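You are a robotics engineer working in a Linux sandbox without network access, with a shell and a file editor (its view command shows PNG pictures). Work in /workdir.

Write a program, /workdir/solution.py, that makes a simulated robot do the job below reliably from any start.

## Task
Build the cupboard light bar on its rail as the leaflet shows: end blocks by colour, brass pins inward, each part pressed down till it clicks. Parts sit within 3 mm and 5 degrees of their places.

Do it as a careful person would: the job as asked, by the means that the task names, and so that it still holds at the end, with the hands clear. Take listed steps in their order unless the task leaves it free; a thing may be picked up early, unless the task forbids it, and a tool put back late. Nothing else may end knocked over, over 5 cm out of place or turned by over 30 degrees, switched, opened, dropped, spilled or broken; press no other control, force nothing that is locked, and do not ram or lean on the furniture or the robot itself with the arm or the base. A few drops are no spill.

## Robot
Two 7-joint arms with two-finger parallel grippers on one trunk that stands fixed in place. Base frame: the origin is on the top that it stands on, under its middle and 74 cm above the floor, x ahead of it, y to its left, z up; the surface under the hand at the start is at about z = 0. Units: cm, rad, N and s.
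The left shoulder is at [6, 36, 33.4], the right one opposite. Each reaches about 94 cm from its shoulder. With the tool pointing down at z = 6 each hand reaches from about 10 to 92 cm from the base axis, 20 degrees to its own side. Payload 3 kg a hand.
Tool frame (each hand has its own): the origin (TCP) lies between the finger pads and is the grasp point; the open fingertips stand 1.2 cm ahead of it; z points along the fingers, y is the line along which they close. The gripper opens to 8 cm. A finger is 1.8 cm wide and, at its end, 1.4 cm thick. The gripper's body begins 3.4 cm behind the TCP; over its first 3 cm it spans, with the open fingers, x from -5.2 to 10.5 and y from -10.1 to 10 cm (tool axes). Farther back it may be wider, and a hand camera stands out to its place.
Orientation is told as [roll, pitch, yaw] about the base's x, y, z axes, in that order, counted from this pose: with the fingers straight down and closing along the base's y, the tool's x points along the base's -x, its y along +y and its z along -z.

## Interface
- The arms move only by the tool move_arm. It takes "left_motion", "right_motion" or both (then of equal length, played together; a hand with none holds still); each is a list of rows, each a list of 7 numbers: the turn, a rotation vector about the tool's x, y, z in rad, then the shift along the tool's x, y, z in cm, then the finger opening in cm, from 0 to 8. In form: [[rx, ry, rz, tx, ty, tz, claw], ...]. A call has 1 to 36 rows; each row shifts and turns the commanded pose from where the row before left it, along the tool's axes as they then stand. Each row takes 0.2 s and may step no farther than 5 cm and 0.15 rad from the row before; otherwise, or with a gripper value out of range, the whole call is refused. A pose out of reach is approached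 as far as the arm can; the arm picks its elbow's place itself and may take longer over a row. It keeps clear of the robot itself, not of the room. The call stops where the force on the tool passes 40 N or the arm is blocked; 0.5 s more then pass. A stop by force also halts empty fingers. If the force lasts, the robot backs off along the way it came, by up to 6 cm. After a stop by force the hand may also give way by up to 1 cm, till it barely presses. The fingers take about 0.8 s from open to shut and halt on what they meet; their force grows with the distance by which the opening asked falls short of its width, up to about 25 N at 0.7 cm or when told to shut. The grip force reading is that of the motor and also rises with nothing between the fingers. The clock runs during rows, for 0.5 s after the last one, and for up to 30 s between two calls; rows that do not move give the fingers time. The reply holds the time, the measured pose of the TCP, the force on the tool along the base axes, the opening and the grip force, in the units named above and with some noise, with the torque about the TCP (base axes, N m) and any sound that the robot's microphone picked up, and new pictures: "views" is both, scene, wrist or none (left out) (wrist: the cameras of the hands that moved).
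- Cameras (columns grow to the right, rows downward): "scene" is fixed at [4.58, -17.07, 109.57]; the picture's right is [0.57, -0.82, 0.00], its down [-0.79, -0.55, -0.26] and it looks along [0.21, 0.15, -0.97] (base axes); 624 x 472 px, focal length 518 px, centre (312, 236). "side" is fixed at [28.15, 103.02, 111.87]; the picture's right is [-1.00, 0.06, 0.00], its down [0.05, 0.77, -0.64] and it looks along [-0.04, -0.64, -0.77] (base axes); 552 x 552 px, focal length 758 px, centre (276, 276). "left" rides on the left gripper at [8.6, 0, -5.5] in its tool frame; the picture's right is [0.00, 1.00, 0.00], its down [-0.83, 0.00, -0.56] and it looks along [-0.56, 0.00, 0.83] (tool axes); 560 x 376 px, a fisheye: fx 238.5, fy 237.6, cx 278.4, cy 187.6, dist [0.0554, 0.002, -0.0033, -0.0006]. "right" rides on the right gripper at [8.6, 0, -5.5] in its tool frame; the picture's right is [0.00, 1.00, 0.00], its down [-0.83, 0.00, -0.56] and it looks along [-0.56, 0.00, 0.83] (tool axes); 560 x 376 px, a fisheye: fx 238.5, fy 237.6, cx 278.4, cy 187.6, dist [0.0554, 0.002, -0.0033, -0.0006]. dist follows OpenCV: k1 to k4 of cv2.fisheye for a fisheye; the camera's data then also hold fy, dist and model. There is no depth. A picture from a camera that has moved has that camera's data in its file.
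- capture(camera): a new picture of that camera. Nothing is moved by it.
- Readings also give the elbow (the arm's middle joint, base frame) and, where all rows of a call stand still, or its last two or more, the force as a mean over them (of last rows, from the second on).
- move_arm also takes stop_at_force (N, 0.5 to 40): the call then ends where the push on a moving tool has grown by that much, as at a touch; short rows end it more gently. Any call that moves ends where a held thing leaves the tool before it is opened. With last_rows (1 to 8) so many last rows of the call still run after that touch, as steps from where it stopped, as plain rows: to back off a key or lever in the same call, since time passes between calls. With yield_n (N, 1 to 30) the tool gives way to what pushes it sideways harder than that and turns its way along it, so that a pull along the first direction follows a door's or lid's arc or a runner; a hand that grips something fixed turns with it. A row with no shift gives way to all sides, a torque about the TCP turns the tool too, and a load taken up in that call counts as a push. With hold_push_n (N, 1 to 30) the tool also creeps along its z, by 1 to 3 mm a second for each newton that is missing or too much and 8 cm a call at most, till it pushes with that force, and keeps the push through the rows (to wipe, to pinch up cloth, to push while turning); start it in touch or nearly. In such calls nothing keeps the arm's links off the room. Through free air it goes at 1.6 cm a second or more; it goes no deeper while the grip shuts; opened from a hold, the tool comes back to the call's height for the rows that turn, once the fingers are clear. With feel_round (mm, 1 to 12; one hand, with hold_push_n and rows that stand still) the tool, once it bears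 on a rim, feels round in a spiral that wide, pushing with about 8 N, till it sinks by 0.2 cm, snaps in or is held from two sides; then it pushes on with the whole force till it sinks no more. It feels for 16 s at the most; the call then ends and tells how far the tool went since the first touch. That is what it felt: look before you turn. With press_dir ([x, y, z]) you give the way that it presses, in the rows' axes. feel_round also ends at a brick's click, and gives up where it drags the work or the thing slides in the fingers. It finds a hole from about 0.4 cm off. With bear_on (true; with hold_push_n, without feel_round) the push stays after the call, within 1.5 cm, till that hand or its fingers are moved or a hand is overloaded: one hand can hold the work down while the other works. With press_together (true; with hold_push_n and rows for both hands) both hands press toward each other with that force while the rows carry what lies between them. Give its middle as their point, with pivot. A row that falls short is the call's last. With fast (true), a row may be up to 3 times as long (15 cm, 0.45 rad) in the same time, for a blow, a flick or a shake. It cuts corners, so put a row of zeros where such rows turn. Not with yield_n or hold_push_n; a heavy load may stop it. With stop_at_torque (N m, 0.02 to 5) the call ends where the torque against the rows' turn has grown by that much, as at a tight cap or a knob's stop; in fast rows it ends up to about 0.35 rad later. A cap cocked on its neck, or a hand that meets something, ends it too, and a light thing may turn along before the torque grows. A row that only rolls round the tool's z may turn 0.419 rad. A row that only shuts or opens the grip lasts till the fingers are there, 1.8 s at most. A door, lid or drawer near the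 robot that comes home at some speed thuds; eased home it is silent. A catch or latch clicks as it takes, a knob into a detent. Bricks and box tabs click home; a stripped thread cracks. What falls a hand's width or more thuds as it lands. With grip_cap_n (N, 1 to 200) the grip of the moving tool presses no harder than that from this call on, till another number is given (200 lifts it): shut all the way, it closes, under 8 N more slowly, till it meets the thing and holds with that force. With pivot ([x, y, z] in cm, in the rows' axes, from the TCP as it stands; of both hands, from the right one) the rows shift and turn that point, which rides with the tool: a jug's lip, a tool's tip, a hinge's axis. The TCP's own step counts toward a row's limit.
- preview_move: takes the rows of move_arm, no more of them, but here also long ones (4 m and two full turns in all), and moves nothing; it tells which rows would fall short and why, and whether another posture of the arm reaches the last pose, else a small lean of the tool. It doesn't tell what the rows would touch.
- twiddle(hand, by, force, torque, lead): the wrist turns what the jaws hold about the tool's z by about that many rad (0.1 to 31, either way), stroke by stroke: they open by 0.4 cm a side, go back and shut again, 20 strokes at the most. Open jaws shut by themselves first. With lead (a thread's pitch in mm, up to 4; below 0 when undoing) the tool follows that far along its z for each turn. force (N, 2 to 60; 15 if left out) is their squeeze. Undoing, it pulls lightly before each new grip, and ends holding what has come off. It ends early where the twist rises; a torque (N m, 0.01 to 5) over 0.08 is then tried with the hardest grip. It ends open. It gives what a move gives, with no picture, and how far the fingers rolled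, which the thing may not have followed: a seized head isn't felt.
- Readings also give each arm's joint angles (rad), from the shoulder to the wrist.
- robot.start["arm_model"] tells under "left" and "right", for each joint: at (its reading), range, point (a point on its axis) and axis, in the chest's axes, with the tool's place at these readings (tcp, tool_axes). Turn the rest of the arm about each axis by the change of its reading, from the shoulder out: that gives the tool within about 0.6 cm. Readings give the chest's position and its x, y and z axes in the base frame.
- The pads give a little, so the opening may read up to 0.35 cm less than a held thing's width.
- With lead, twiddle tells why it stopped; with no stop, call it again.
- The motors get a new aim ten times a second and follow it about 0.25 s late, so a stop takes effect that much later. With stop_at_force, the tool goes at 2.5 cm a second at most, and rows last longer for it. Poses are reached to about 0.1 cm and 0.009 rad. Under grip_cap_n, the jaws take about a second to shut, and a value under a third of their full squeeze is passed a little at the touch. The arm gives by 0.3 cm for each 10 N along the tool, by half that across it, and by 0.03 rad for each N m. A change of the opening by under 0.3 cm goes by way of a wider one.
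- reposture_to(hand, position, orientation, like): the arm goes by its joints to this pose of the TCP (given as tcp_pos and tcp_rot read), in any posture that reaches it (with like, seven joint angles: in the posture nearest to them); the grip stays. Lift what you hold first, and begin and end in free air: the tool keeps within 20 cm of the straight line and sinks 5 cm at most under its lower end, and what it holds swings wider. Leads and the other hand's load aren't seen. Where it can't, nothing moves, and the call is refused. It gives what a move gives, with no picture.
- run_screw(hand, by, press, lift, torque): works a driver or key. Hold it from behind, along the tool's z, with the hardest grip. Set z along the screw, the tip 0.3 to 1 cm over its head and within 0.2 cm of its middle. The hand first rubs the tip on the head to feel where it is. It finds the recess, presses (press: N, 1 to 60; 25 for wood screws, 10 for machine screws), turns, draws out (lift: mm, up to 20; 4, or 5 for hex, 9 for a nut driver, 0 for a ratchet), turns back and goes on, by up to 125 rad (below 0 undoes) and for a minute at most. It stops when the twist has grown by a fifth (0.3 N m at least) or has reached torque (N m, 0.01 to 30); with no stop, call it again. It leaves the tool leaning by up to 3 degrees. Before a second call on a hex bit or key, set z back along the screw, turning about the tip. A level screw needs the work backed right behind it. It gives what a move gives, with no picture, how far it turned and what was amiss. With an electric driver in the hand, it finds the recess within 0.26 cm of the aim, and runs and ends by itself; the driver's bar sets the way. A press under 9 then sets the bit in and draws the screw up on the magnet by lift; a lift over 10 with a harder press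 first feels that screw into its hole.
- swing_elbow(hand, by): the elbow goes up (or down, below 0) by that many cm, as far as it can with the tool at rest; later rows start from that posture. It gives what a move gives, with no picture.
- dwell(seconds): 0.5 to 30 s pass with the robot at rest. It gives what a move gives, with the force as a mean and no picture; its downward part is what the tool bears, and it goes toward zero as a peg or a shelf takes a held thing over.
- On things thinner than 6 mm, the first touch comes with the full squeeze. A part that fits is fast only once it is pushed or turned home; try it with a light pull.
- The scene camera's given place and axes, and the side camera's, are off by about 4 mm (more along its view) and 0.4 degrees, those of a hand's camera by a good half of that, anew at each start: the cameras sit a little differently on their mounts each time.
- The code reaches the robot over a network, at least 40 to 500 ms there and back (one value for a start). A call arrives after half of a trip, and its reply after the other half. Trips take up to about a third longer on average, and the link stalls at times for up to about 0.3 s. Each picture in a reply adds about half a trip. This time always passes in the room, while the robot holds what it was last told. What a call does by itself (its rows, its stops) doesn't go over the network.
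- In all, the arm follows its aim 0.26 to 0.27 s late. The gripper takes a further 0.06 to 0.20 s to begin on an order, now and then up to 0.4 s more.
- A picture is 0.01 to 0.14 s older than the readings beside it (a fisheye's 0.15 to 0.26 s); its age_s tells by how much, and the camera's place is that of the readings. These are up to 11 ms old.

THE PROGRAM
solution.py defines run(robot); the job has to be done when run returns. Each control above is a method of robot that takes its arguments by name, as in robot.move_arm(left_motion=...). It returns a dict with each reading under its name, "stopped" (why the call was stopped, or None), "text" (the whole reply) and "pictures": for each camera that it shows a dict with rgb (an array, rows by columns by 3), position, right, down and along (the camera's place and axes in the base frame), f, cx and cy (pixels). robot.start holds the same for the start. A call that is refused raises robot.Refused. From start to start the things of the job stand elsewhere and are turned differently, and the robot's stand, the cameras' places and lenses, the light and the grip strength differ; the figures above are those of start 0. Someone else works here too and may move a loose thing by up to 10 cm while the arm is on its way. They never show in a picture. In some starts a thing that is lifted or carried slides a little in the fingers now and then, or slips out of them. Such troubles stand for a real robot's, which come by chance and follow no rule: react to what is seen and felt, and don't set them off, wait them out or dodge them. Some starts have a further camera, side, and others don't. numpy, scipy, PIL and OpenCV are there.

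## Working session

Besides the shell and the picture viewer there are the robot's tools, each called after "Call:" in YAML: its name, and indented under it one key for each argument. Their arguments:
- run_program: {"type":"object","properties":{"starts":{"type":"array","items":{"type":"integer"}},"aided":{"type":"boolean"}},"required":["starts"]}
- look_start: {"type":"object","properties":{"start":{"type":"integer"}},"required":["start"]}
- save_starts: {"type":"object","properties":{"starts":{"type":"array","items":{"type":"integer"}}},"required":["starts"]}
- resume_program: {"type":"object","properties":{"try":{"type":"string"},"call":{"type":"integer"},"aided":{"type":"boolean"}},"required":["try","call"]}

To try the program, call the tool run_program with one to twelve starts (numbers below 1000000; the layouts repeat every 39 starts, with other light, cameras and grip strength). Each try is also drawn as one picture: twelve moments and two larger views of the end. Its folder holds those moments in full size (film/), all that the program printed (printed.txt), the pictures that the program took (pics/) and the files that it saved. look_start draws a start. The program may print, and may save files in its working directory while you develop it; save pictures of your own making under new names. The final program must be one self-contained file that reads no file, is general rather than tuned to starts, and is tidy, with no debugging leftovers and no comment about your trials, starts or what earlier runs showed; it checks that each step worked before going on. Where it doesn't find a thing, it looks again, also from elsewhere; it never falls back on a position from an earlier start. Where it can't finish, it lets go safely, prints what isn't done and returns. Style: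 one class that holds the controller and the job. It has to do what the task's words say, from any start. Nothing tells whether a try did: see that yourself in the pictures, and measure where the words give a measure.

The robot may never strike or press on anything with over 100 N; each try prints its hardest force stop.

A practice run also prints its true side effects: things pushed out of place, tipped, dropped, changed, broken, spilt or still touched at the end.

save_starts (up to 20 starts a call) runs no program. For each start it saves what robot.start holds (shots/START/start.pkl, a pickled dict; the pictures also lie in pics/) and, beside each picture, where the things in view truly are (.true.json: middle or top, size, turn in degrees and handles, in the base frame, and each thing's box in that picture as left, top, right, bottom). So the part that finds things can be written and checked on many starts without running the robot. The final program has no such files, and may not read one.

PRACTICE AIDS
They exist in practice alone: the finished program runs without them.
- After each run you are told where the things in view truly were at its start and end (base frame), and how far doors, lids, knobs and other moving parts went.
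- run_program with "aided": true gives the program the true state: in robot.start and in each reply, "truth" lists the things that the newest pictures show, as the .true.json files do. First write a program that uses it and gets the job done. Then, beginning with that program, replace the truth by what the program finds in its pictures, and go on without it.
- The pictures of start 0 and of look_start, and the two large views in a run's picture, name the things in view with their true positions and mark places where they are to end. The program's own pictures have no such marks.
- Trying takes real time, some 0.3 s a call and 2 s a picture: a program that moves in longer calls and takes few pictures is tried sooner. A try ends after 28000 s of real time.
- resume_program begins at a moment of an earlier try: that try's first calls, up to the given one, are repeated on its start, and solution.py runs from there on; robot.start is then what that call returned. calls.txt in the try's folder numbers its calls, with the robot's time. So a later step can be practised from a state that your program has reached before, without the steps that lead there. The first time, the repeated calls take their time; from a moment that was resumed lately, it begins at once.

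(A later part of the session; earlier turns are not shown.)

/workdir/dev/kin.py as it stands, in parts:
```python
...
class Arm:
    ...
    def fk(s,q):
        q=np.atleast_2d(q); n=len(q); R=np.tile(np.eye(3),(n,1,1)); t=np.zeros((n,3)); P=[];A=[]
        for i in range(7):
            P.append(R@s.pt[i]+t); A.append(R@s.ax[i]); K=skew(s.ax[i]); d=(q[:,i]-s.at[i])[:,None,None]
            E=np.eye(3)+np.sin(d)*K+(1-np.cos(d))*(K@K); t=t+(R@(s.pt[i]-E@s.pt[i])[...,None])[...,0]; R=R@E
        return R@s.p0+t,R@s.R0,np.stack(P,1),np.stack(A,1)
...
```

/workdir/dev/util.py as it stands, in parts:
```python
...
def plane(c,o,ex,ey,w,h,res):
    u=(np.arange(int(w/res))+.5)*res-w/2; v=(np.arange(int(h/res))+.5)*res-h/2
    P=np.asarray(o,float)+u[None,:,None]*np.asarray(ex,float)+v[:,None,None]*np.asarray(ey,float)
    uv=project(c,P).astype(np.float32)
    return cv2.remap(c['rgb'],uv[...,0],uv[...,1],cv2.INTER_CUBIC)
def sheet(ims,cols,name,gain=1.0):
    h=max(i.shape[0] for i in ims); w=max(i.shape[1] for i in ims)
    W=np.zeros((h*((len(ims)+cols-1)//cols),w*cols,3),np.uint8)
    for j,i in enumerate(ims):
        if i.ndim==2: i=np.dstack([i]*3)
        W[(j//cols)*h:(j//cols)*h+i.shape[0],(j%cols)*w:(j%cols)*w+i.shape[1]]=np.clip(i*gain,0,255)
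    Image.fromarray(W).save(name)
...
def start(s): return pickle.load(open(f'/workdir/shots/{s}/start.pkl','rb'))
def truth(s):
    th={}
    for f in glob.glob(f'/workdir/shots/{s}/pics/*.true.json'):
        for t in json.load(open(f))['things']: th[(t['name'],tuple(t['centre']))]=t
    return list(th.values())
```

View /workdir/dev/a.png

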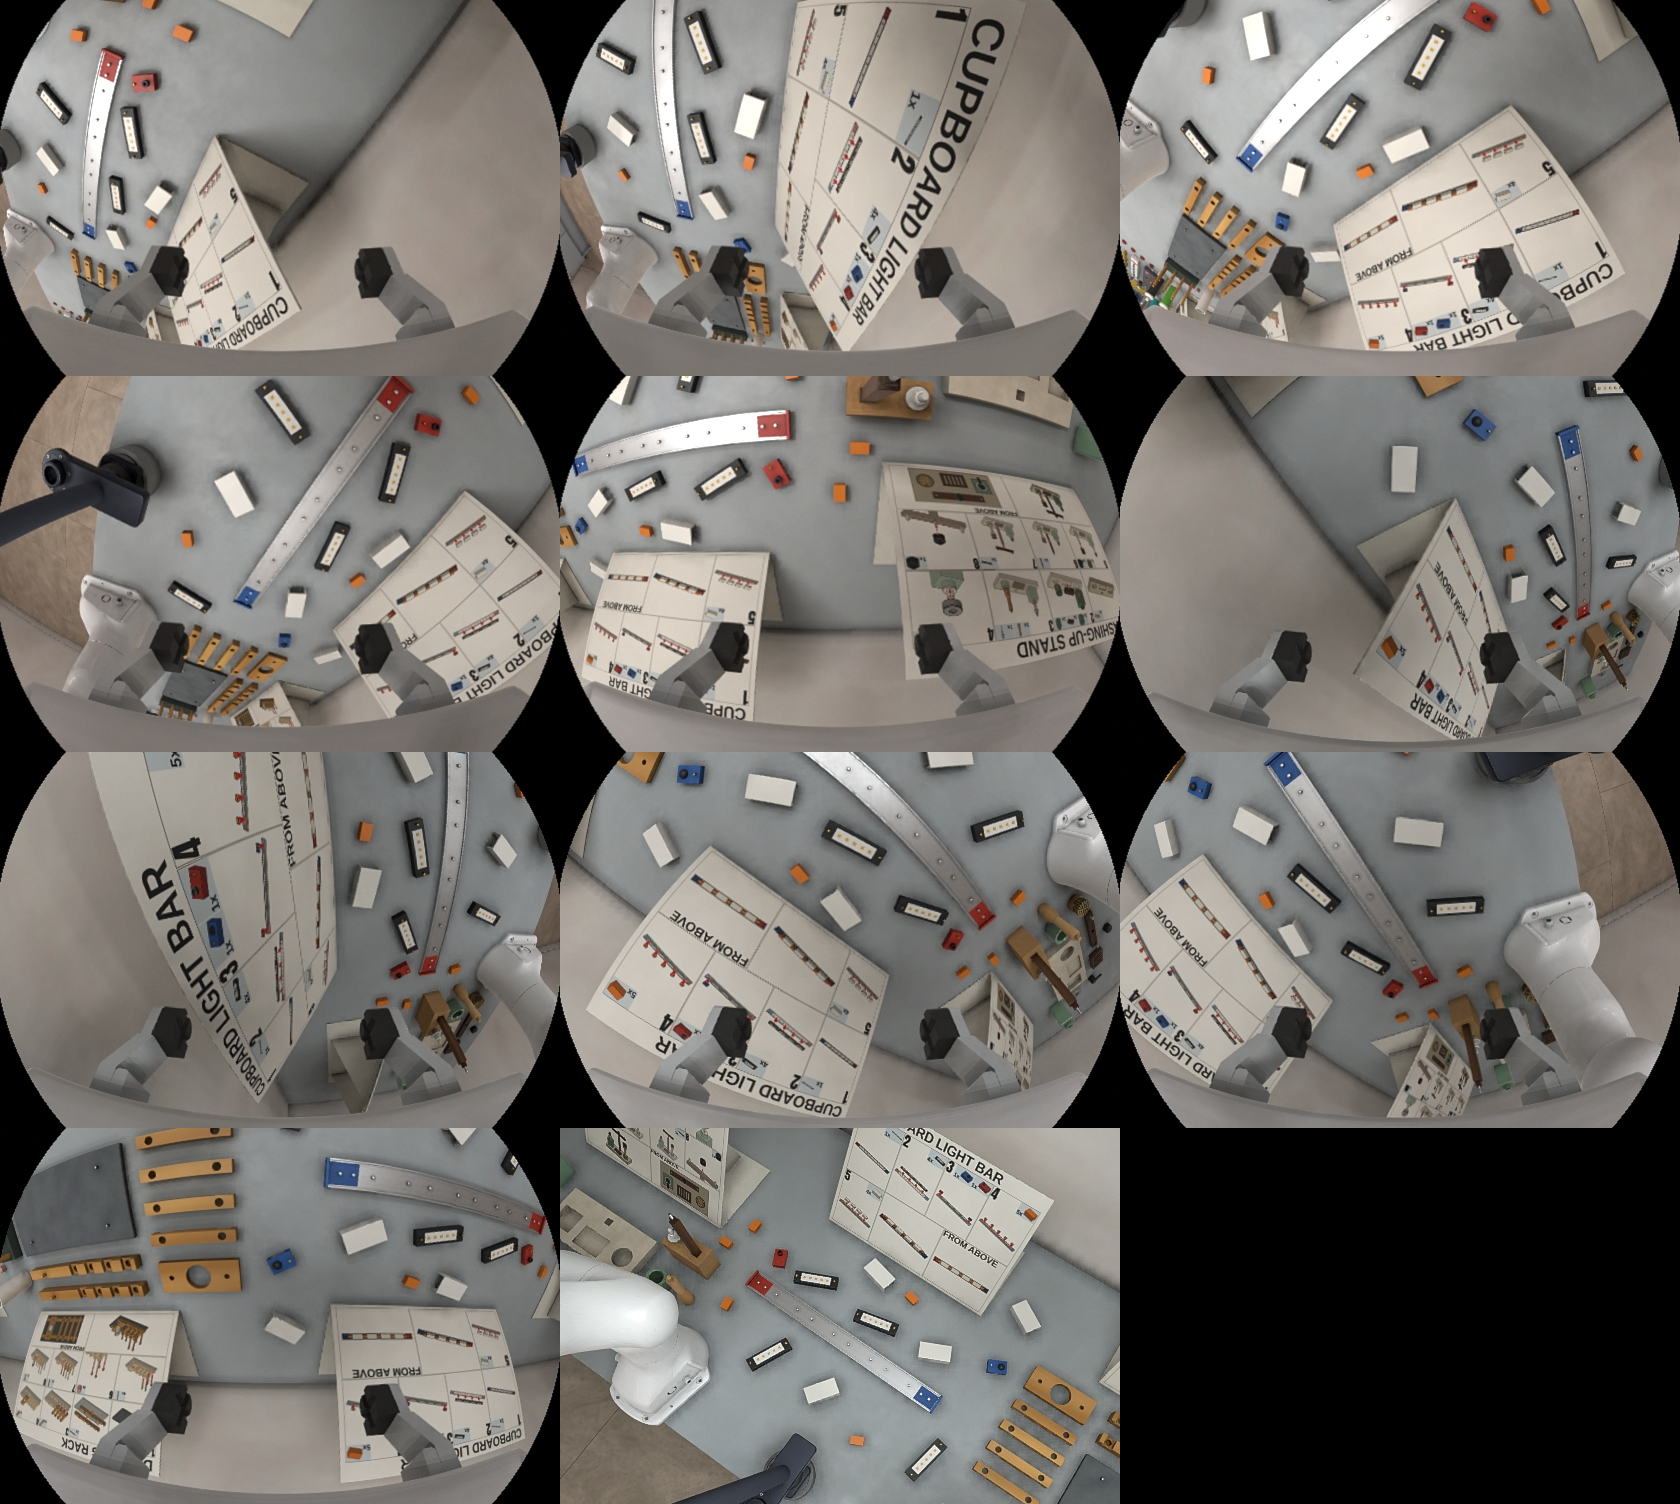

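View /workdir/dev/scenes18.png

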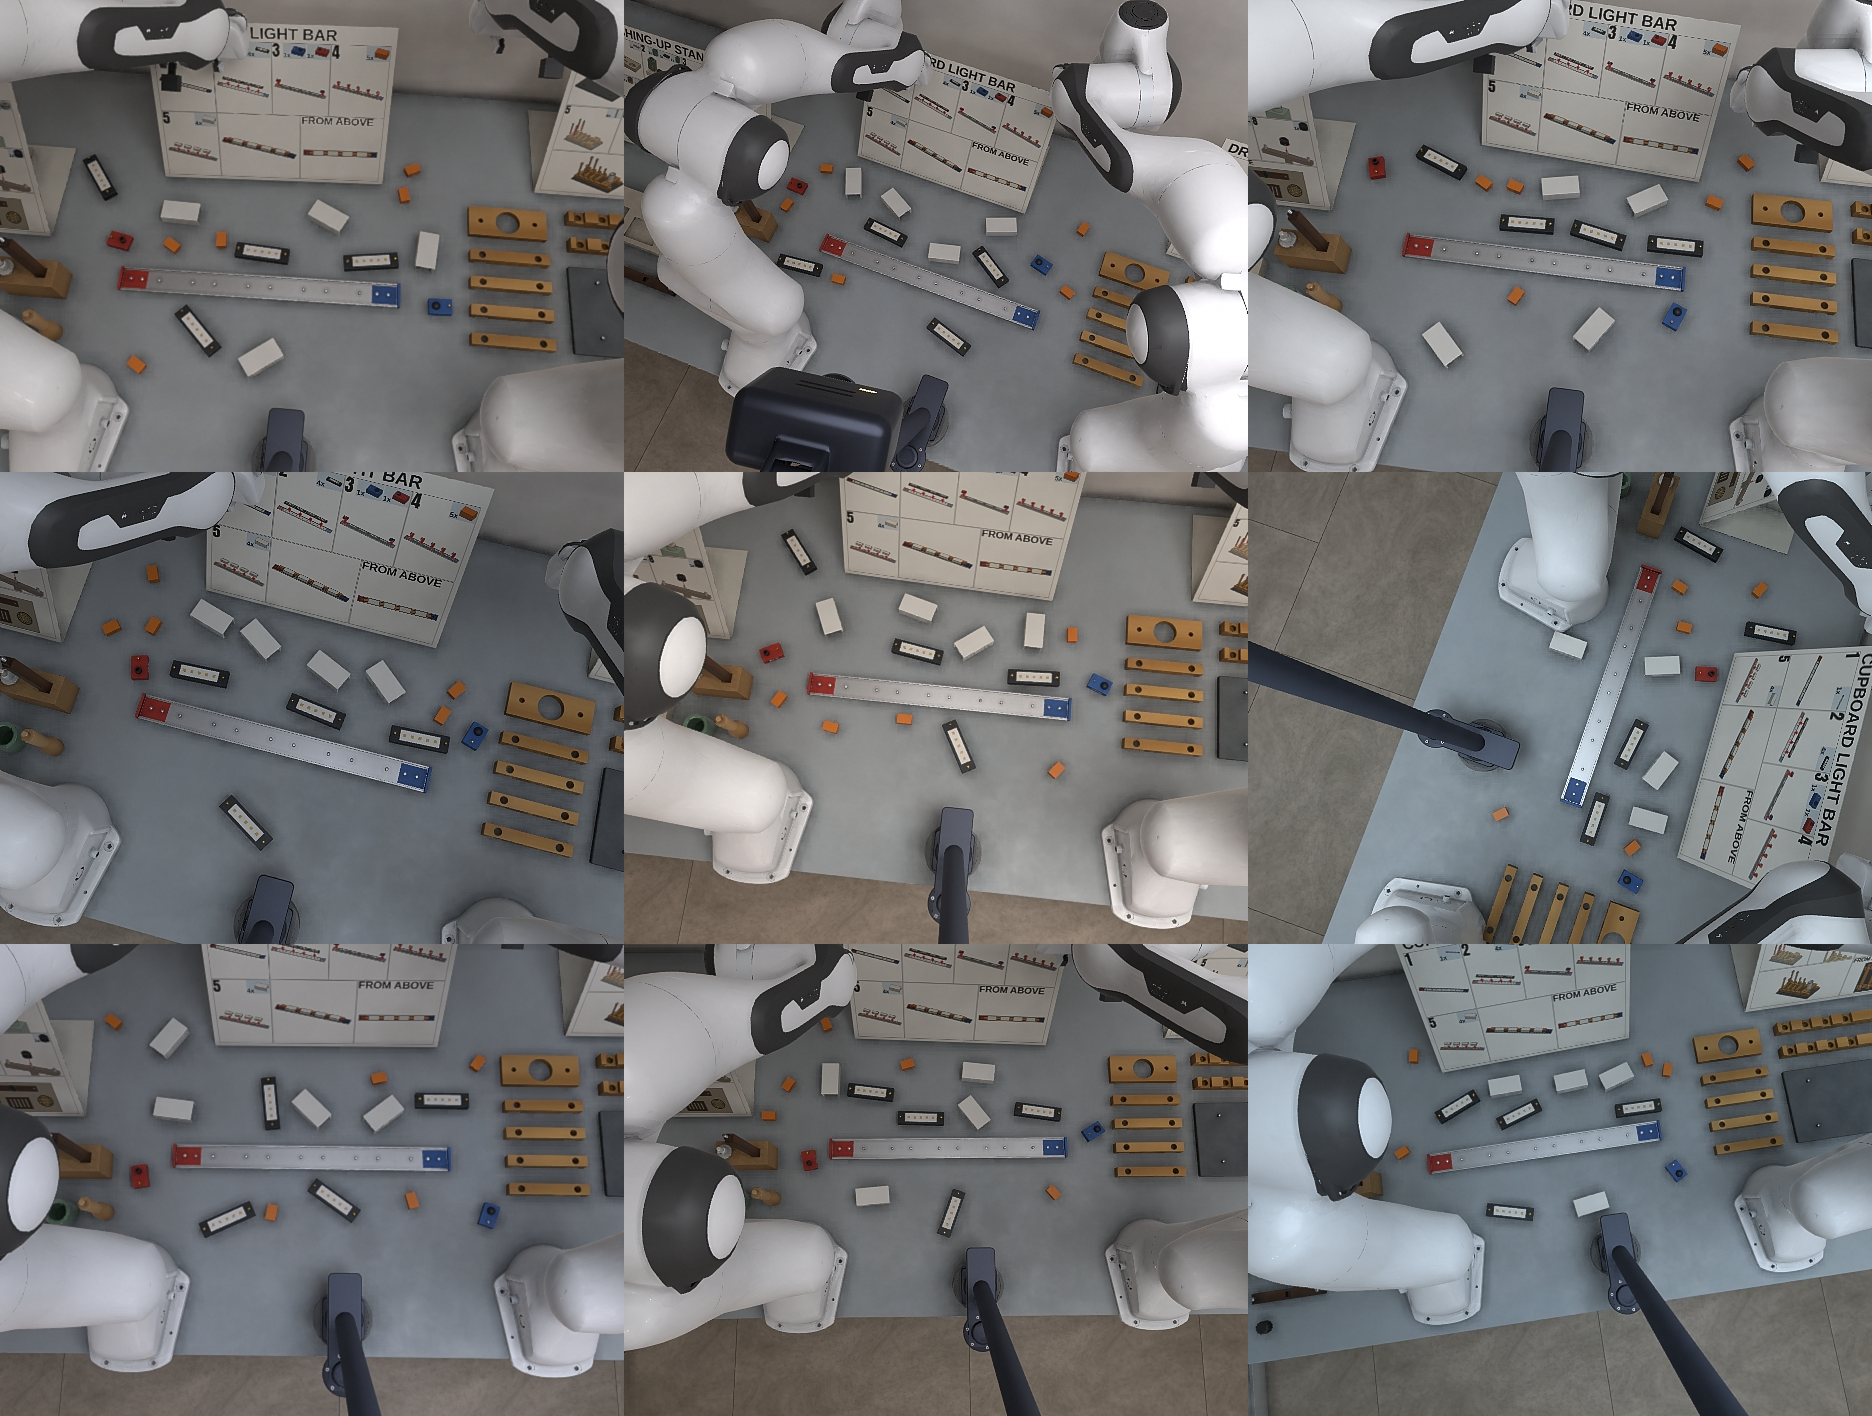

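```bash
cd /workdir/dev; cat > /tmp/h.py <<'E'
import sys; sys.path.insert(0,'/workdir/dev')
from util import *; from kin import *
np.set_printoptions(suppress=True,precision=2,linewidth=150)
s=start(0); print([k for k in s]); print({k:(v if k!='rgb' else v.shape) for k,v in s['pictures']['left'].items()})
a=Arm(s,'left'); print(a.lo,a.hi); print(a.pt); print(a.ax)
x,X,P,A=a.fk(np.zeros(7)); print(P[0],A[0],x,X)
for n in range(39):
    s=start(n); t=[t for t in truth(n) if t['name']=='light rail']
    print(n,[(t['centre'][:2],t['yaw']) for t in t],s['left_tcp_pos'],s['right_tcp_pos'],list(s['pictures']),np.array(s['pictures']['scene']['position']).round(),s['pictures']['scene']['rgb'].shape[:2])
E
python3 /tmp/h.py
```

```text
['stopped', 'text', 'time', 'left_tcp_pos', 'left_tcp_rot', 'left_force', 'left_ft_torque', 'left_opening', 'left_finger_force', 'left_joint angles', 'left_elbow', 'right_tcp_pos', 'right_tcp_rot', 'right_force', 'right_ft_torque', 'right_opening', 'right_finger_force', 'right_joint angles', 'right_elbow', 'chest position', 'chest axes', 'pictures', 'arm_model']
{'position': array([51.97, 17.41, 31.49]), 'right': array([-0.,  1.,  0.]), 'down': array([0.83, 0.  , 0.56]), 'along': array([ 0.56,  0.  , -0.83]), 'f': 238.5, 'cx': 278.4, 'cy': 187.6, 'fy': 237.6, 'dist': array([ 0.06,  0.  , -0.  , -0.  ]), 'model': 'fisheye', 'age_s': 0.175, 'rgb': (376, 560, 3)}
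[-2.86 -1.73 -2.86  0.1  -2.86 -0.58 -3.65] [2.86 1.73 2.86 3.04 2.86 3.12 2.08]
[[ 5.99 35.99 33.38]
 [ 5.99 35.99 33.38]
 [10.92 34.74 64.57]
 [18.62 32.08 63.25]
 [52.25 20.3  46.75]
 [52.25 20.3  46.75]
 [60.55 17.36 36.05]]
[[ 0.    0.   -1.  ]
 [ 0.25  0.97  0.  ]
 [-0.16  0.04 -0.99]
 [ 0.32  0.95 -0.01]
 [-0.75  0.27  0.6 ]
 [ 0.33  0.94  0.  ]
 [ 0.    0.    1.  ]]
[[  5.99  35.99  33.38]
 [  5.99  35.99  33.38]
 [  5.98  35.99  64.98]
 [ 14.24  35.99  64.99]
 [  5.99  35.99 103.38]
 [  5.99  35.99 103.38]
 [ -2.82  35.99 114.08]] [[ 0.  0. -1.]
 [-0.  1.  0.]
 [ 0.  0. -1.]
 [-0.  1. -0.]
 [ 0. -0. -1.]
 [-0.  1. -0.]
 [-0.  0. -1.]] [[ -2.82  35.99 124.08]] [[[ 1. -0.  0.]
  [ 0.  1. -0.]
  [-0.  0.  1.]]]
0 [([29.6, 8.5], -91.0)] [60.55, 17.39, 26.06] [56.03, -24.68, 32.12] ['scene', 'right', 'left', 'side'] [  5. -17. 110.] (472, 624)
1 [([29.1, 1.0], -90.0)] [58.5, 21.73, 31.17] [55.78, -25.92, 24.44] ['scene', 'right', 'left', 'side'] [ 10.  13. 106.] (472, 624)
2 [([29.9, 6.3], -90.0)] [64.01, 25.38, 24.32] [48.32, -19.28, 31.65] ['scene', 'right', 'left', 'side'] [ 2. 11. 98.] (472, 624)
3 [([28.2, 6.3], -91.0)] [50.98, 23.09, 26.1] [48.88, -25.73, 28.62] ['scene', 'right', 'left', 'side'] [  8.   1. 104.] (472, 624)
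4 [([28.4, 8.5], -91.0)] [48.32, 18.75, 31.72] [51.29, -17.4, 33.26] ['scene', 'right', 'left', 'side'] [-10.   0.  89.] (472, 624)
5 [([28.5, 5.5], -90.0)] [52.22, 24.83, 31.61] [53.12, -18.54, 26.94] ['scene', 'right', 'left', 'side'] [  2.   2. 109.] (472, 624)
6 [([27.7, 53.8], -90.0)] [6.83, 77.99, 29.09] [55.77, 10.84, 26.53] ['scene', 'right', 'left', 'side'] [ 61.  46. 105.] (472, 624)
7 [([28.5, 5.5], -90.0)] [58.47, 26.61, 27.7] [59.7, -28.06, 26.79] ['scene', 'right', 'left', 'side'] [ 19.  10. 111.] (472, 624)
8 [([28.5, 5.5], -90.0)] [50.57, 19.62, 34.05] [50.7, -21.71, 26.92] ['scene', 'right', 'left', 'side'] [  5.  -1. 107.] (472, 624)
9 [([29.1, 45.5], -88.0)] [44.85, 48.04, 25.54] [48.41, 3.05, 28.21] ['scene', 'right', 'left', 'side'] [ 21.  49. 111.] (472, 624)
10 [([28.8, 19.4], -88.0)] [55.4, 37.42, 30.33] [61.85, -3.49, 27.56] ['scene', 'right', 'left', 'side'] [ 12.  15. 102.] (472, 624)
11 [([30.2, 7.9], -92.0)] [56.83, 20.28, 26.23] [48.23, -28.4, 27.92] ['scene', 'right', 'left', 'side'] [ 11. -11. 102.] (472, 624)
12 [([27.6, 11.8], 89.0)] [50.06, 20.6, 29.16] [50.57, -25.25, 32.28] ['scene', 'right', 'left', 'side'] [-11.   2. 135.] (472, 624)
13 [([29.9, 9.3], -91.0)] [60.6, 24.39, 27.0] [49.28, -17.51, 29.96] ['scene', 'right', 'left', 'side'] [-1. 12. 98.] (472, 624)
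14 [([29.3, 18.5], -89.0)] [41.69, 48.81, 26.16] [52.77, 2.95, 31.57] ['scene', 'right', 'left', 'side'] [  8.  16. 104.] (472, 624)
15 [([28.5, 15.5], -90.0)] [46.45, 35.37, 30.81] [53.59, -9.37, 25.5] ['scene', 'right', 'left', 'side'] [ -1.   3. 102.] (472, 624)
16 [([20.5, 5.0], 88.0)] [64.71, 22.72, 28.56] [56.64, -21.65, 24.89] ['scene', 'right', 'left', 'side'] [ 11.  10. 104.] (472, 624)
17 [([28.5, 5.5], -90.0)] [55.24, 17.69, 33.49] [53.69, -29.33, 25.39] ['scene', 'right', 'left', 'side'] [  3. -18. 105.] (472, 624)
18 [([29.3, 7.7], -89.0)] [59.01, 20.95, 24.24] [58.76, -31.41, 33.62] ['scene', 'right', 'left', 'side'] [ -5.  -5. 104.] (472, 624)
19 [([28.3, 10.1], -90.0)] [59.55, 31.02, 23.88] [57.67, -12.79, 34.23] ['scene', 'right', 'left', 'side'] [-14.  -8. 136.] (472, 624)
20 [([30.6, 7.1], -90.0)] [52.48, 15.52, 32.74] [48.59, -28.84, 25.38] ['scene', 'right', 'left', 'side'] [ -8.  -1. 110.] (472, 624)
21 [([28.5, 5.5], -90.0)] [54.71, 24.0, 26.92] [52.61, -33.77, 27.98] ['scene', 'right', 'left', 'side'] [ 10.  -5. 106.] (472, 624)
22 [([28.5, 5.5], -90.0)] [59.45, 27.53, 26.19] [62.68, -28.27, 32.09] ['scene', 'right', 'left', 'side'] [  2.   3. 110.] (472, 624)
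23 [([19.6, 20.1], -90.0)] [51.57, 43.04, 28.81] [55.47, -7.56, 31.9] ['scene', 'right', 'left', 'side'] [ 15.   0. 110.] (472, 624)
24 [([28.5, 5.5], -90.0)] [57.96, 27.72, 31.74] [61.27, -21.77, 26.0] ['scene', 'right', 'left', 'side'] [  4.   6. 107.] (472, 624)
25 [([28.5, 5.5], -90.0)] [51.85, 31.28, 23.48] [51.3, -16.1, 33.9] ['scene', 'right', 'left', 'side'] [  7.   9. 105.] (472, 624)
26 [([24.2, 11.1], -90.0)] [62.75, 26.92, 31.06] [54.21, -14.02, 33.47] ['scene', 'right', 'left', 'side'] [  2.  10. 104.] (472, 624)
27 [([28.5, 10.5], -90.0)] [53.55, 39.1, 24.35] [54.87, -11.04, 27.56] ['scene', 'right', 'left', 'side'] [  3.  -3. 100.] (472, 624)
28 [([28.8, 17.4], -91.0)] [52.49, 38.47, 28.89] [59.49, -15.42, 33.4] ['scene', 'right', 'left', 'side'] [ 24.   6. 110.] (472, 624)
29 [([28.5, 5.5], -90.0)] [48.72, 21.0, 29.52] [59.07, -23.05, 28.87] ['scene', 'right', 'left', 'side'] [ 10.  -8. 101.] (472, 624)
30 [([28.5, 15.5], -90.0)] [54.04, 36.02, 31.82] [56.78, -17.51, 25.55] ['scene', 'right', 'left', 'side'] [ -1.  12. 110.] (472, 624)
31 [([28.0, 5.9], -89.0)] [60.6, 27.95, 33.42] [53.62, -18.58, 27.6] ['scene', 'right', 'left', 'side'] [ -1.   6. 109.] (472, 624)
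32 [([25.8, -1.7], 81.0)] [58.97, 19.86, 32.52] [52.83, -25.21, 32.18] ['scene', 'right', 'left', 'side'] [-17.  -8. 129.] (472, 624)
33 [([28.5, 5.5], -90.0)] [59.72, 19.72, 27.62] [57.27, -31.9, 25.66] ['scene', 'right', 'left', 'side'] [  3.  -5. 110.] (472, 624)
34 [([28.5, 5.5], -90.0)] [54.44, 13.02, 23.49] [47.46, -31.44, 33.59] ['scene', 'right', 'left', 'side'] [  7. -16. 104.] (472, 624)
35 [([30.3, 46.8], -92.0)] [6.83, 77.97, 24.18] [57.22, 3.36, 25.7] ['scene', 'right', 'left', 'side'] [ 53.  63. 107.] (472, 624)
36 [([28.6, 4.9], -91.0)] [52.72, 15.68, 34.06] [64.6, -24.02, 33.45] ['scene', 'right', 'left', 'side'] [  9.   4. 106.] (472, 624)
37 [([28.5, 45.5], -90.0)] [44.14, 50.63, 31.77] [48.5, 0.75, 32.01] ['scene', 'right', 'left', 'side'] [ -6.  65. 105.] (472, 624)
38 [([31.0, 7.8], -90.0)] [53.94, 16.31, 33.81] [62.29, -31.23, 31.23] ['scene', 'right', 'left', 'side'] [ 21. -10. 111.] (472, 624)
```

```bash
cd /workdir/dev; cat > /tmp/h.py <<'E'
import sys; sys.path.insert(0,'/workdir/dev')
from util import *
ims=[]
for n in (32,6,35,16,12,23):
    s=start(n)
    ims.append(plane(s['pictures']['scene'],[35,25,0],[0,-1,0],[-1,0,0],170,100,0.2))
sheet(ims,2,'a.png',1.3)
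E
python3 /tmp/h.py
```

```text
(no output)
```

View /workdir/dev/a.png

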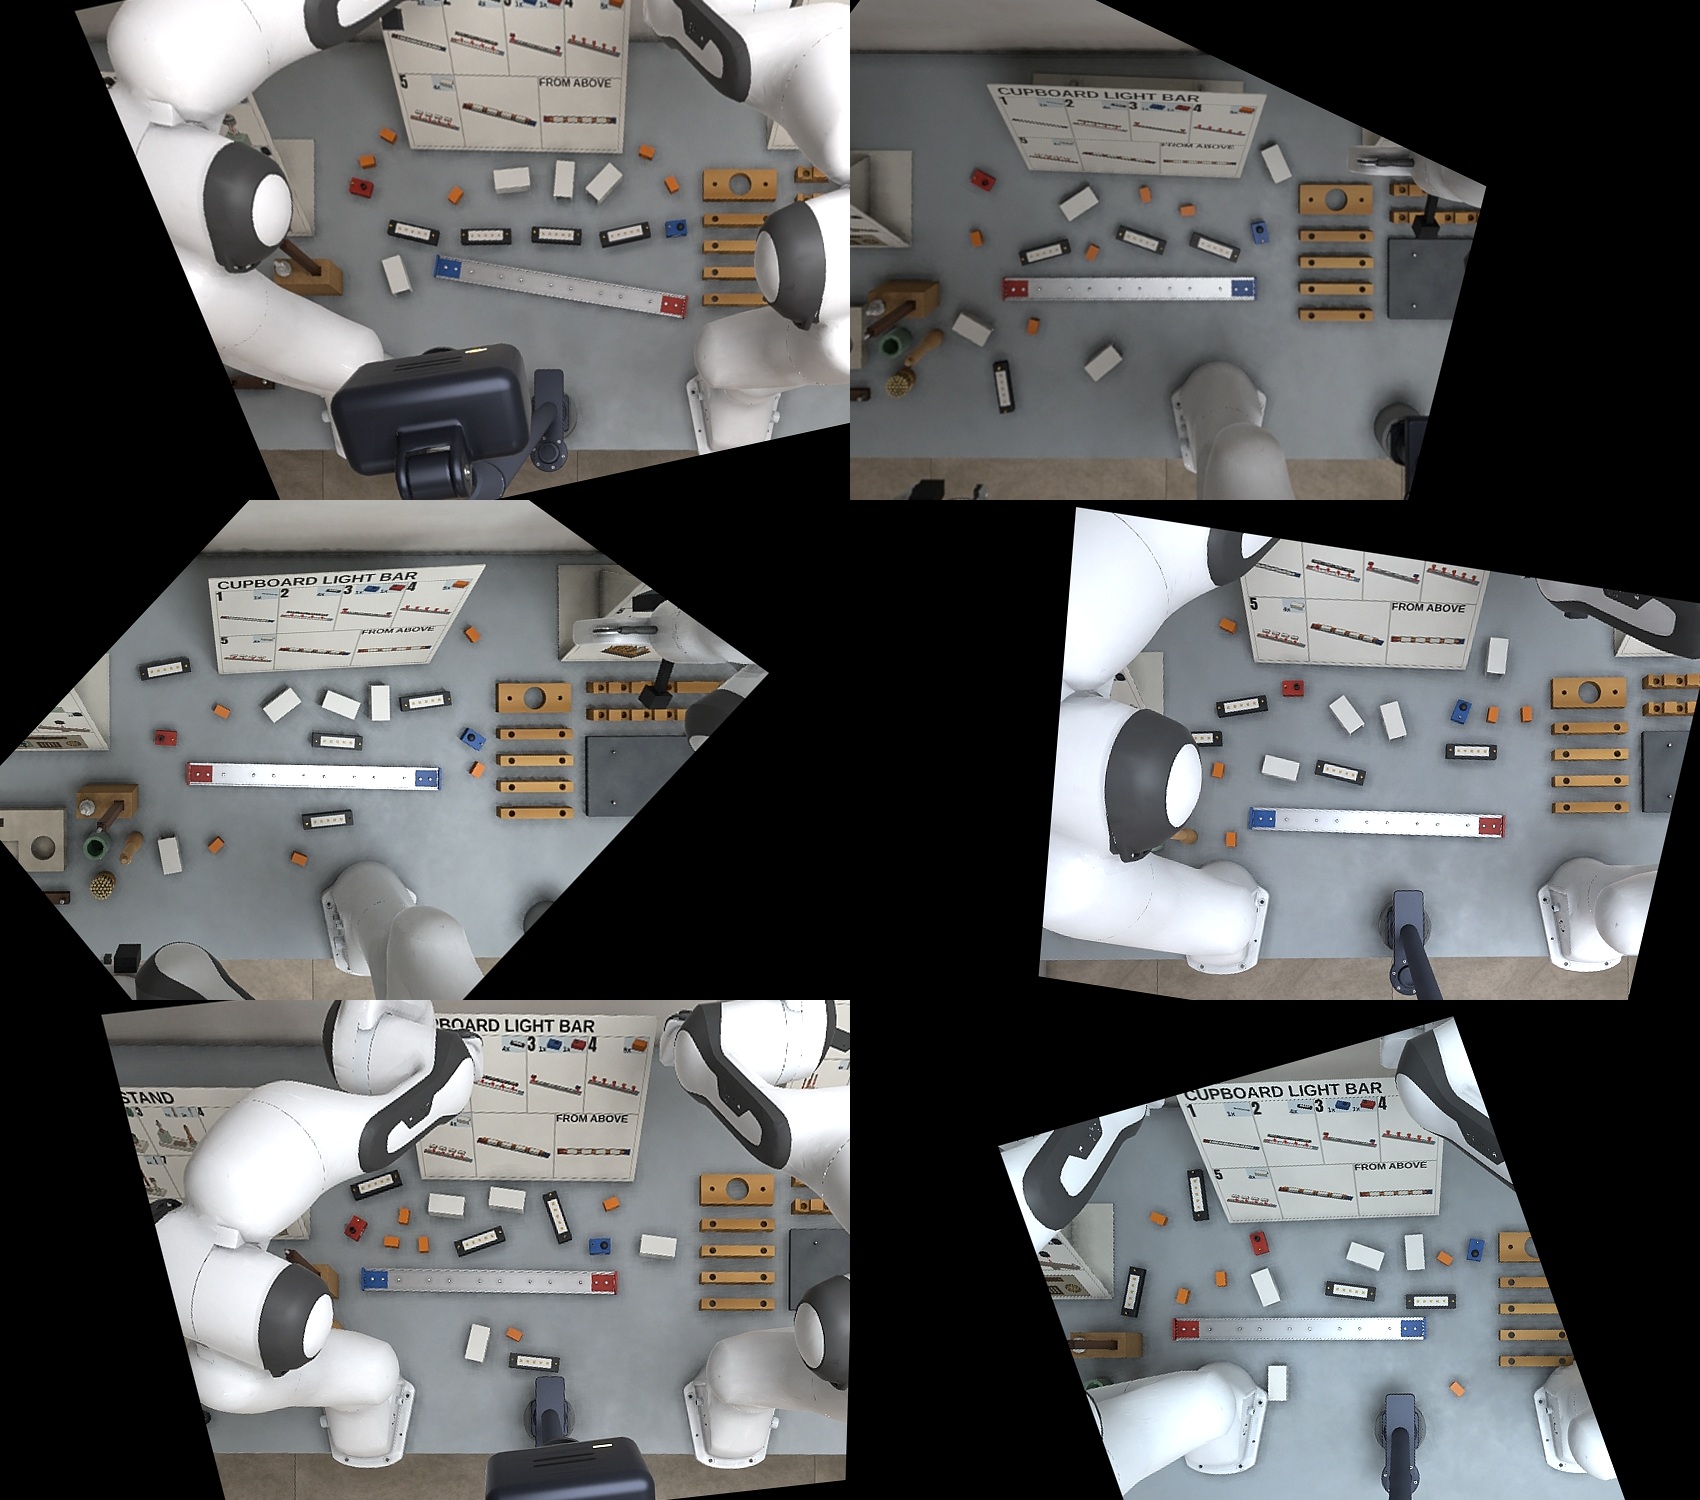

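```bash
cd /workdir/dev; cat exp3.py; head -c 7000 ../runs/005_start4/printed.txt
```

```text
import numpy as np, cv2, pickle, math, time
from scipy.spatial.transform import Rotation as Rot
R0=np.diag([-1.,1.,-1.])
def ori(yaw,pitch=0,roll=0):
    return Rot.from_euler('xyz',[roll,pitch,yaw]).as_matrix()@R0
class B:
    def __init__(s,robot):
        s.r=robot; s.last=robot.start; s.n=0
        s.cmd={h:s.pose(h) for h in('left','right')}
    def pose(s,h):
        return np.array(s.last[h+'_tcp_pos'],float), Rot.from_euler('xyz',s.last[h+'_tcp_rot']).as_matrix()@R0
    def rows(s,h,way,step=4.0,turn=0.14):
        p,R=s.cmd[h]; rows=[]
        for q,Q,c in way:
            q=np.array(q,float)
            rv=Rot.from_matrix(R.T@Q).as_rotvec()
            n=max(1,int(np.ceil(max(np.linalg.norm(q-p)/step,np.linalg.norm(rv)/turn))))
            d=(q-p)/n
            for i in range(n):
                rows.append([*(rv/n),*(R.T@d),min(8,max(0,c))])
                R=R@Rot.from_rotvec(rv/n).as_matrix()
            p=q
        s.cmd[h]=(p,R)
        return [[float(x) for x in r] for r in rows]
    def go(s,h,way,views='none',step=4.0,still=0,tag='',**kw):
        rows=s.rows(h,way,step)
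        rows+= [[0,0,0,0,0,0,rows[-1][6]]]*still
        while rows:
            s.last=s.r.move_arm(**{h+'_motion':rows[:36]},views=views if len(rows)<=36 else 'none',**kw); rows=rows[36:]
            if s.last['stopped'] or 'out of reach' in s.last['text']: 
                s.show(h,tag); s.cmd[h]=s.pose(h); return s.last
        s.show(h,tag)
        return s.last
    def show(s,h,tag=''):
        l=s.last; p,R=s.pose(h); q,Q=s.cmd[h]
        extra=[x for x in l['text'].split('\n') if not x.startswith(('left_','right_','chest','time','left joints','right joints','truth'))]
        print(tag,'t',l['time'],l[h+'_tcp_pos'],'err',np.round(p-q,2),np.round(Rot.from_matrix(R@Q.T).as_rotvec(),3),'F',l.get(h+'_mean force',l[h+'_force']),'op',l[h+'_opening'],l[h+'_finger_force'],l['stopped'] or '',extra or '')
    def keep(s,name,cam):
        pickle.dump({'pic':s.last['pictures'][cam],'read':{k:v for k,v in s.last.items() if k!='pictures'}},open(name+'.pkl','wb'))
    def truth(s,name,near):
        c=[t for t in s.last['truth'] if t['name']==name]
        return min(c,key=lambda t:np.hypot(t['centre'][0]-near[0],t['centre'][1]-near[1])) if c else None
def run(robot):
    b=B(robot); D=np.radians
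    T=robot.start['truth']
    b.go('left',[([45,55,42],ori(0),8)],still=1)
    h='right'
    b.go(h,[([40,-10,25],ori(0),8)],still=1)
    def rail():
        t=b.truth('light rail',[30,0]); a=D(t['yaw']); return np.array(t['centre'][:2]),np.array([np.cos(a),np.sin(a)]),a
    RL=rail()
    def exact(p,R,c,tag):
        b.go(h,[(p,R,c)],still=1,tag='');
        e=b.pose(h)[0]-np.array(p); 
    cnt=[0]
    def job(t,u,w,gz,seat,offs,along=0):
        nonlocal RL
        x,y=t['centre'][:2]; a=D(t['yaw'])+along
        az=math.atan2(y+36,x-6); a=(a-az-0.7+np.pi/2)%np.pi-np.pi/2+az+0.7
        if 'block' in t['name']:
            a=D(t['yaw']); a=(a-az-0.7+np.pi)%(2*np.pi)-np.pi+az+0.7
        R=ori(a); cnt[0]+=1; n=t['name'].split()[0]+str(cnt[0])
        print('=====',n,t['centre'],t['yaw'],np.degrees(a))
        Rm=ori(az+0.7)
        b.go(h,[([x,y,9],Rm,w+1.6),([x,y,9],R,w+1.6),([x,y,5],R,w+1.6)],still=3,views='wrist',tag='#'); b.keep(n+'pre',h)
        b.go(h,[([x,y,gz],R,w+1.6)],still=1,step=1,tag='#')
        b.go(h,[([x,y,gz],R,0)],still=2,tag='grip')
        p0,_=b.pose(h); d0=np.array([x,y])-p0[:2]; ax=d0@[np.cos(a),np.sin(a)]; gz=p0[2]
        b.go(h,[([x,y,9],R,0),([x,y,9],Rm,0)],tag='#')
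        c,e,ra=RL
        pa=ra+np.pi if 'block' not in t['name'] else ra%(2*np.pi)
        if 'block' in t['name'] and pa>np.pi+1: pa-=2*np.pi
        R=ori(pa); nrm=np.array([-e[1],e[0]])
        tgt=c+u*e-ax*np.array([np.cos(pa),np.sin(pa)])
        zs=gz+seat
        b.go(h,[([*tgt,9],Rm,0),([*tgt,9],R,0),([*tgt,zs+2.0],R,0)],still=3,views='wrist',tag='#'); b.keep(n+'hover',h)
        c,e,ra=RL=rail(); print('rail',c)
        for du,dv in offs:
            q=tgt+du*e+dv*nrm
            b.go(h,[([*q,zs+(1.9 if 'opal' in t['name'] else 1.0)],R,0)],tag='#')
            b.go(h,[([*q,zs-0.3],R,0)],step=0.1,stop_at_force=6,tag='#')
            txt=b.last['text']; p,_=b.pose(h)
            print('  off',du,dv,'now',np.round([(p[:2]-tgt)@e,(p[:2]-tgt)@nrm,p[2]-zs],2),b.last['right_force'],'SNAP' if 'heard' in txt else '',rail()[0])
            if 'heard' in txt: print([l for l in txt.split('\n') if 'heard' in l],{k:v for k,v in b.last.items() if 'heard' in k}); break
            b.go(h,[([*b.cmd[h][0][:2],zs+(1.9 if 'opal' in t['name'] else 1.0)],R,0)],tag='#')
        else:
            b.go(h,[([*tgt,zs+0.6],R,0)],tag='#')
            b.go(h,[([*tgt,zs-1.0],R,0)],step=0.1,stop_at_force=25,tag='hard')
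        b.go(h,[(b.cmd[h][0],R,w+1.2)],still=1,tag='#')
        b.go(h,[([*tgt,6.5],R,w+1.2)],still=3,views='wrist',tag='#'); b.keep(n+'after',h)
        print(b.truth(t['name'],tgt),c+u*e)
        b.go(h,[([*tgt,9],R,w+1.2),([*tgt,9],Rm,w+1.2)],tag='#')
    by=lambda n:sorted([t for t in T if t['name']==n],key=lambda t:-t['centre'][1])
    S=[.5,.4,.3,.2,.1]
    A=[[(s,0) for s in S],[(0,s) for s in S],[(-s,0) for s in S],[(0,-s) for s in S],[(s*.7,s*.7) for s in S]]
    for t,u,o in zip(by('lamp module'),(-15,-5,5,15),A): job(t,u,2.8,1.7,0.5,o)
    b.go('right',[([35,-25,20],ori(0),8)],tag='#')
    for t,dst,w in ((by('power block')[0],(35.5,17.5),2.8),([t for t in T if t['centre'][0]>49][0],(38,2),1.8)):
        x,y=t['centre'][:2]; a=(D(t['yaw'])+np.pi/2)%np.pi-np.pi/2; R=ori(a)
        b.go('left',[([x,y,25],ori(0),w+1.6),([x,y,9],R,w+1.6),([x,y,1.7],R,w+1.6)],still=1,tag='#')
        b.go('left',[([x,y,1.7],R,0)],still=1,tag='#')
        b.go('left',[([x,y,7],R,0),([*dst,7],ori(0),0),([*dst,1.75],ori(0),0)],still=1,tag='#')
        b.go('left',[([*dst,1.75],ori(0),w+1.5)],still=1,tag='#')
        b.go('left',[([*dst,12],ori(0),w+1.5)],still=1,views='wrist',tag='#')
        t.update(b.truth(t['name'],dst)); print(t)
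    b.go('left',[([42,30,25],ori(0),8),([45,55,42],ori(0),8)],tag='#')
    job(by('power block')[0],-22.05,2.8,1.7,0.5,A[2])
    job(by('sensor block')[0],22.05,2.8,1.7,0.5,A[1])
    for t,u,o in zip(by('link piece'),(-20,-10,0,10,20),A): job(t,u,1.8,1.7,1.8,o)
    for t,u,o in zip(by('opal cover'),(-15,-5,5,15),A): job(t,u,3.6,2.2,0.6,o)
 t 2.9 [44.85, 54.82, 41.81] err [-0.15 -0.18 -0.19] [-0.002  0.     0.   ] F [0.4, -0.2, -0.1] op 7.99 0.1  ['head pan, tilt: [0.08, 1.129]']
 t 4.5 [39.87, -9.98, 25.04] err [-0.13  0.02  0.04] [ 0.    -0.002  0.   ] F [0.4, 0.2, -0.4] op 8.02 0.0  ['head pan, tilt: [0.08, 1.129]']
===== lamp1 [19.0, 18.5, 1.1] 123.0 123.00000000000001
# t 9.1 [19.04, 18.39, 5.12] err [ 0.04 -0.11  0.12] [ 0.003 -0.001 -0.002] F [0.08, 0.69, -0.51] op 4.38 0.1  ['head pan, tilt: [0.08, 1.129]']
# t 10.7 [19.0, 18.46, 1.71] err [ 0.   -0.04  0.01] [ 0.003 -0.001 -0.002] F [0.3, 0.0, -0.1] op 4.38 0.0  ['head pan, tilt: [0.08, 1.129]']
grip t 12.1 [19.0, 18.46, 1.71] err [ 0.   -0.04  0.01] [ 0.003 -0.001 -0.002] F [-0.01, -0.02, 0.46] op 2.72 34.0  ['head pan, tilt: [0.08, 1.129]']
# t 13.3 [19.02, 18.57, 8.95] err [ 0.02  0.07 -0.05] [-0.001  0.003 -0.002] F [0.2, 0.8, 0.6] op 2.72 33.9  ['head pan, tilt: [0.08, 1.129]']
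# t 16.3 [28.74, 23.4, 4.24] err [ 0.08 -0.06  0.03] [ 0.002  0.002 -0.   ] F [0.2, 0.34, -0.64] op 2.72 34.1  ['head pan, tilt: [0.08, 1.129]']
rail [28.4  8.5]
# t 17.2 [28.69, 23.01, 3.23] err [0.04 0.05 0.02] [ 0.002  0.002 -0.   ] F [-0.3, 0.5, -0.8] op 2.72 34.3  ['head pan, tilt: [0.08, 1.129]']
# t 19.4 [28.72, 23.01, 2.81] err [0.07 0.05 0.9 ] [ 0.002  0.002 -0.   ] F [-0.1, -0.3, 1.2] op 2.72 34.3 stopped in row 8 (right hand): the force on the tool changed by as much as was asked; the commanded pose now lies on the row's line, as far along as the tool got ['head pan, tilt: [0.08, 1.129]', "stopped in row 8 (right hand): the force on the tool changed by as much as was asked; the commanded pose now lies on the row's line, as far along as the tool got"]
  off 0.5 0 now [0.45 0.07 0.6 ] [-0.1, -0.3, 1.2]  [28.4  8.5]
# t 20.2 [28.7, 22.93, 3.2] err [-0.02 -0.08 -0.01] [ 0.002  0.002 -0.   ] F [0.1, -0.8, -0.7] op 2.72 33.9  ['head pan, tilt: [0.08, 1.129]']
# t 21.1 [28.67, 22.93, 3.18] err [ 0.02 -0.13 -0.03] [ 0.002  0.002 -0.   ] F [0.0, -0.6, -0.6] op 2.72 33.9  ['head pan, tilt: [0.08, 1.129]']
# t 23.3 [28.56, 23.06, 2.82] err [-0.09 -0.    0.91] [ 0.002  0.002 -0.   ] F [-0.8, 0.8, 0.7] op 2.72 34.1 stopped in row 8 (right hand): the force on the tool changed by as much as was asked; the commanded pose now lies on the row's line, as far along as the tool got ['head pan, tilt: [0.08, 1.129]', "stopped in row 8 (right hand): the force on the tool changed by as much as was asked; the commanded pose now lies on the row's line, as far along as the tool got"]
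  off 0.4 0 now [ 0.41 -0.09  0.61] [-0.8, 0.8, 0.7]  [28.4  8.5]
# t 24.1 [28.6, 23.0, 3.16] err [ 0.04 -0.06 -0.05] [-0.005 -0.005 -0.001] F [0.0, -0.7, 0.3] op 2.72 34.0  ['head pan, tilt: [0.08, 1.129]']
# t 24.9 [28.72, 23.13, 3.15] err [ 0.06 -0.03 -0.06] [-0.003 -0.003 -0.001] F [-0.5, -0.5, 0.6] op 2.72 34.1  ['head pan, tilt: [0.08, 1.129]']
# t 27.2 [28.74, 23.16, 2.82] err [ 0.08 -0.    0.91] [-0.002 -0.003 -0.001] F [0.0, 0.0, 1.3] op 2.72 34.2 stopped in row 9 (right hand): the force on the tool changed by as much as was asked; the commanded pose now lies on the row's line, as far along as the tool got ['head pan, tilt: [0.08, 1.129]', "stopped in row 9 (right hand): the force on the tool changed by as much as was asked; the commanded pose now lies on the row's line, as far along as the tool got"]
  off 0.3 0 now [0.3  0.08 0.61] [0.0, 0.0, 1.3]  [28.4  8.5]
# t 28.0 [28.69, 23.08, 3.23] err [-0.05 -0.08  0.02] [-0.003 -0.003 -0.001] F [0.1, 0.8, 0.1] op 2.72 33.9  ['head pan, tilt: [0.08, 1.129]']
# t 28.8 [28.62, 23.15, 3.19] err [-0.04 -0.11 -0.02] [-0.003 -0.003 -0.001] F [-0.2, 0.3, -0.3] op 2.72 34.0  ['head pan, tilt: [0.08, 1.129]']
# t 31.3 [28.64, 23.32, 2.72] err [-0.02  0.06  0.81] [-0.002 -0.003 -0.001] F [-0.5, 1.0, 0.6] op 2.72 33.6 stopped in row 9 (right hand): the force on the tool changed by as much as was asked; the commanded pose now lies on the row's line, as far along as the tool got ['head pan, tilt: [0.08, 1.129]', "stopped in row 9 (right hand): the force on the tool changed by as much as was asked; the commanded pose now lies on the row's line, as far along as the tool got"]
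  off 0.2 0 now [ 0.14 -0.02  0.51] [-0.5, 1.0, 0.6]  [28.4  8.5]
# t 32.1 [28.62, 23.18, 3.16] err [-0.02 -0.14 -0.05] [-0.005 -0.003 -0.002] F [-0.7, -0.1, -0.1] op 2.72 34.1  ['head pan, tilt: [0.08, 1.129]']
# t 33.0 [28.61, 23.29, 3.18] err [-0.05 -0.07 -0.03] [-0.003  0.005  0.007] F [0.0, -0.3, -0.6] op 2.72 33.7  ['head pan, tilt: [0.08, 1.129]']
# t 35.4 [28.61, 23.33, 2.67] err [-0.05 -0.03  0.76] [0.    0.005 0.007] F [0.9, 0.1, 0.4] op 2.72 34.2 stopped in row 9 (right hand): the force on the tool changed by as much as was asked; the commanded pose now lies on the row's line, as far along as the tool got ['head pan, tilt: [0.08, 1.129]', "stopped in row 9 (right hand): the force on the tool changed by as much as was asked; the commanded pose now lies on the row's line, as far along as the tool got"]
  off 0.1 0 now [ 0.14 -0.05  0.46] [0.9, 0.1, 0.4]  [28.4  8.4]
# t 36.2 [28.6, 23.3, 3.21] err [-0.01 -0.03  0.  ] [-0.    -0.003 -0.001] F [0.0, -0.1, 0.7] op 2.72 33.8  ['head pan, tilt: [0.08, 1.129]']
# t 37.0 [28.73, 23.43, 2.82] err [ 0.07 -0.03  0.01] [ 0.002 -0.003 -0.001] F [0.1, -0.2, -1.1] op 2.72 34.2  ['head pan, tilt: [0.08, 1.129]']
hard t 40.5 [28.64, 23.44, 2.49] err [-0.02 -0.02  1.28] [ 0.009 -0.003 -0.001] F [-0.4, 0.8, -3.5] op 2.72 33.7 stopped in row 14 (right hand): the force on the tool changed by as much as was asked; the commanded pose now lies on the row's line, as far along as the tool got ['head pan, tilt: [0.08, 1.129]', 'heard: snap', "stopped in row 14 (right hand): the force on the tool changed by as much as was asked; the commanded pose now lies on the row's line, as far along as the tool got"]
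# t 42.0 [28.67, 23.38, 2.68] err [ 0.03 -0.06  0.19] [-0.007  0.004 -0.001] F [1.4, -0.4, -0.3] op 4.01 0.1  ['head pan, tilt: [0.08, 1.129]']
# t 43.6 [28.69, 23.38, 6.64] err [ 0.03 -0.08  0.14] [-0.009  0.004 -0.001] F [0.02, -0.35, -0.12] op 4.01 0.0  ['head pan, tilt: [0.08, 1.129]']
{'name': 'lamp module', 'centre': [28.6, 23.4, 1.6], 'size': [9.9, 2.8, 2.1], 'yaw': 89.0, 'tilt': 0, 'foot_top_z': [0.5, 2.6]} [28.6617861  23.49771543]
# t 45.2 [28.73, 23.55, 9.13] err [0.07 0.09 0.13] [-0.01   0.     0.003] F [-0.5, 1.3, 0.7] op 4.01 0.0  ['head pan, tilt: [0.08, 1.129]']
===== lamp2 [35.1, 15.6, 1.1] -89.0 91.00000000000001
# t 47.7 [35.1, 15.63, 5.3] err [0.   0.03 0.3 ] [-0.009 -0.     0.001] F [0.1, 0.42, -0.63] op 4.39 0.1  ['head pan, tilt: [0.08, 1.129]']
# t 49.3 [35.15, 15.54, 1.92] err [ 0.05 -0.06  0.22] [-0.009 -0.     0.001] F [-0.8, -0.3, 0.6] op 4.39 0.0  ['head pan, tilt: [0.08, 1.129]']
grip t 50.7 [35.15, 15.54, 1.93] err [ 0.05 -0.06  0.23] [-0.009 -0.     0.001] F [0.03, -0.08, 0.13] op 2.71 33.8  ['head pan, tilt: [0.08, 1.129]']
# t 52.1 [35.19, 15.56, 9.27] err [ 0.09 -0.04  0.27] [-0.007  0.003 -0.007] F [0.2, 0.2, -0.6] op 2.71 3
```

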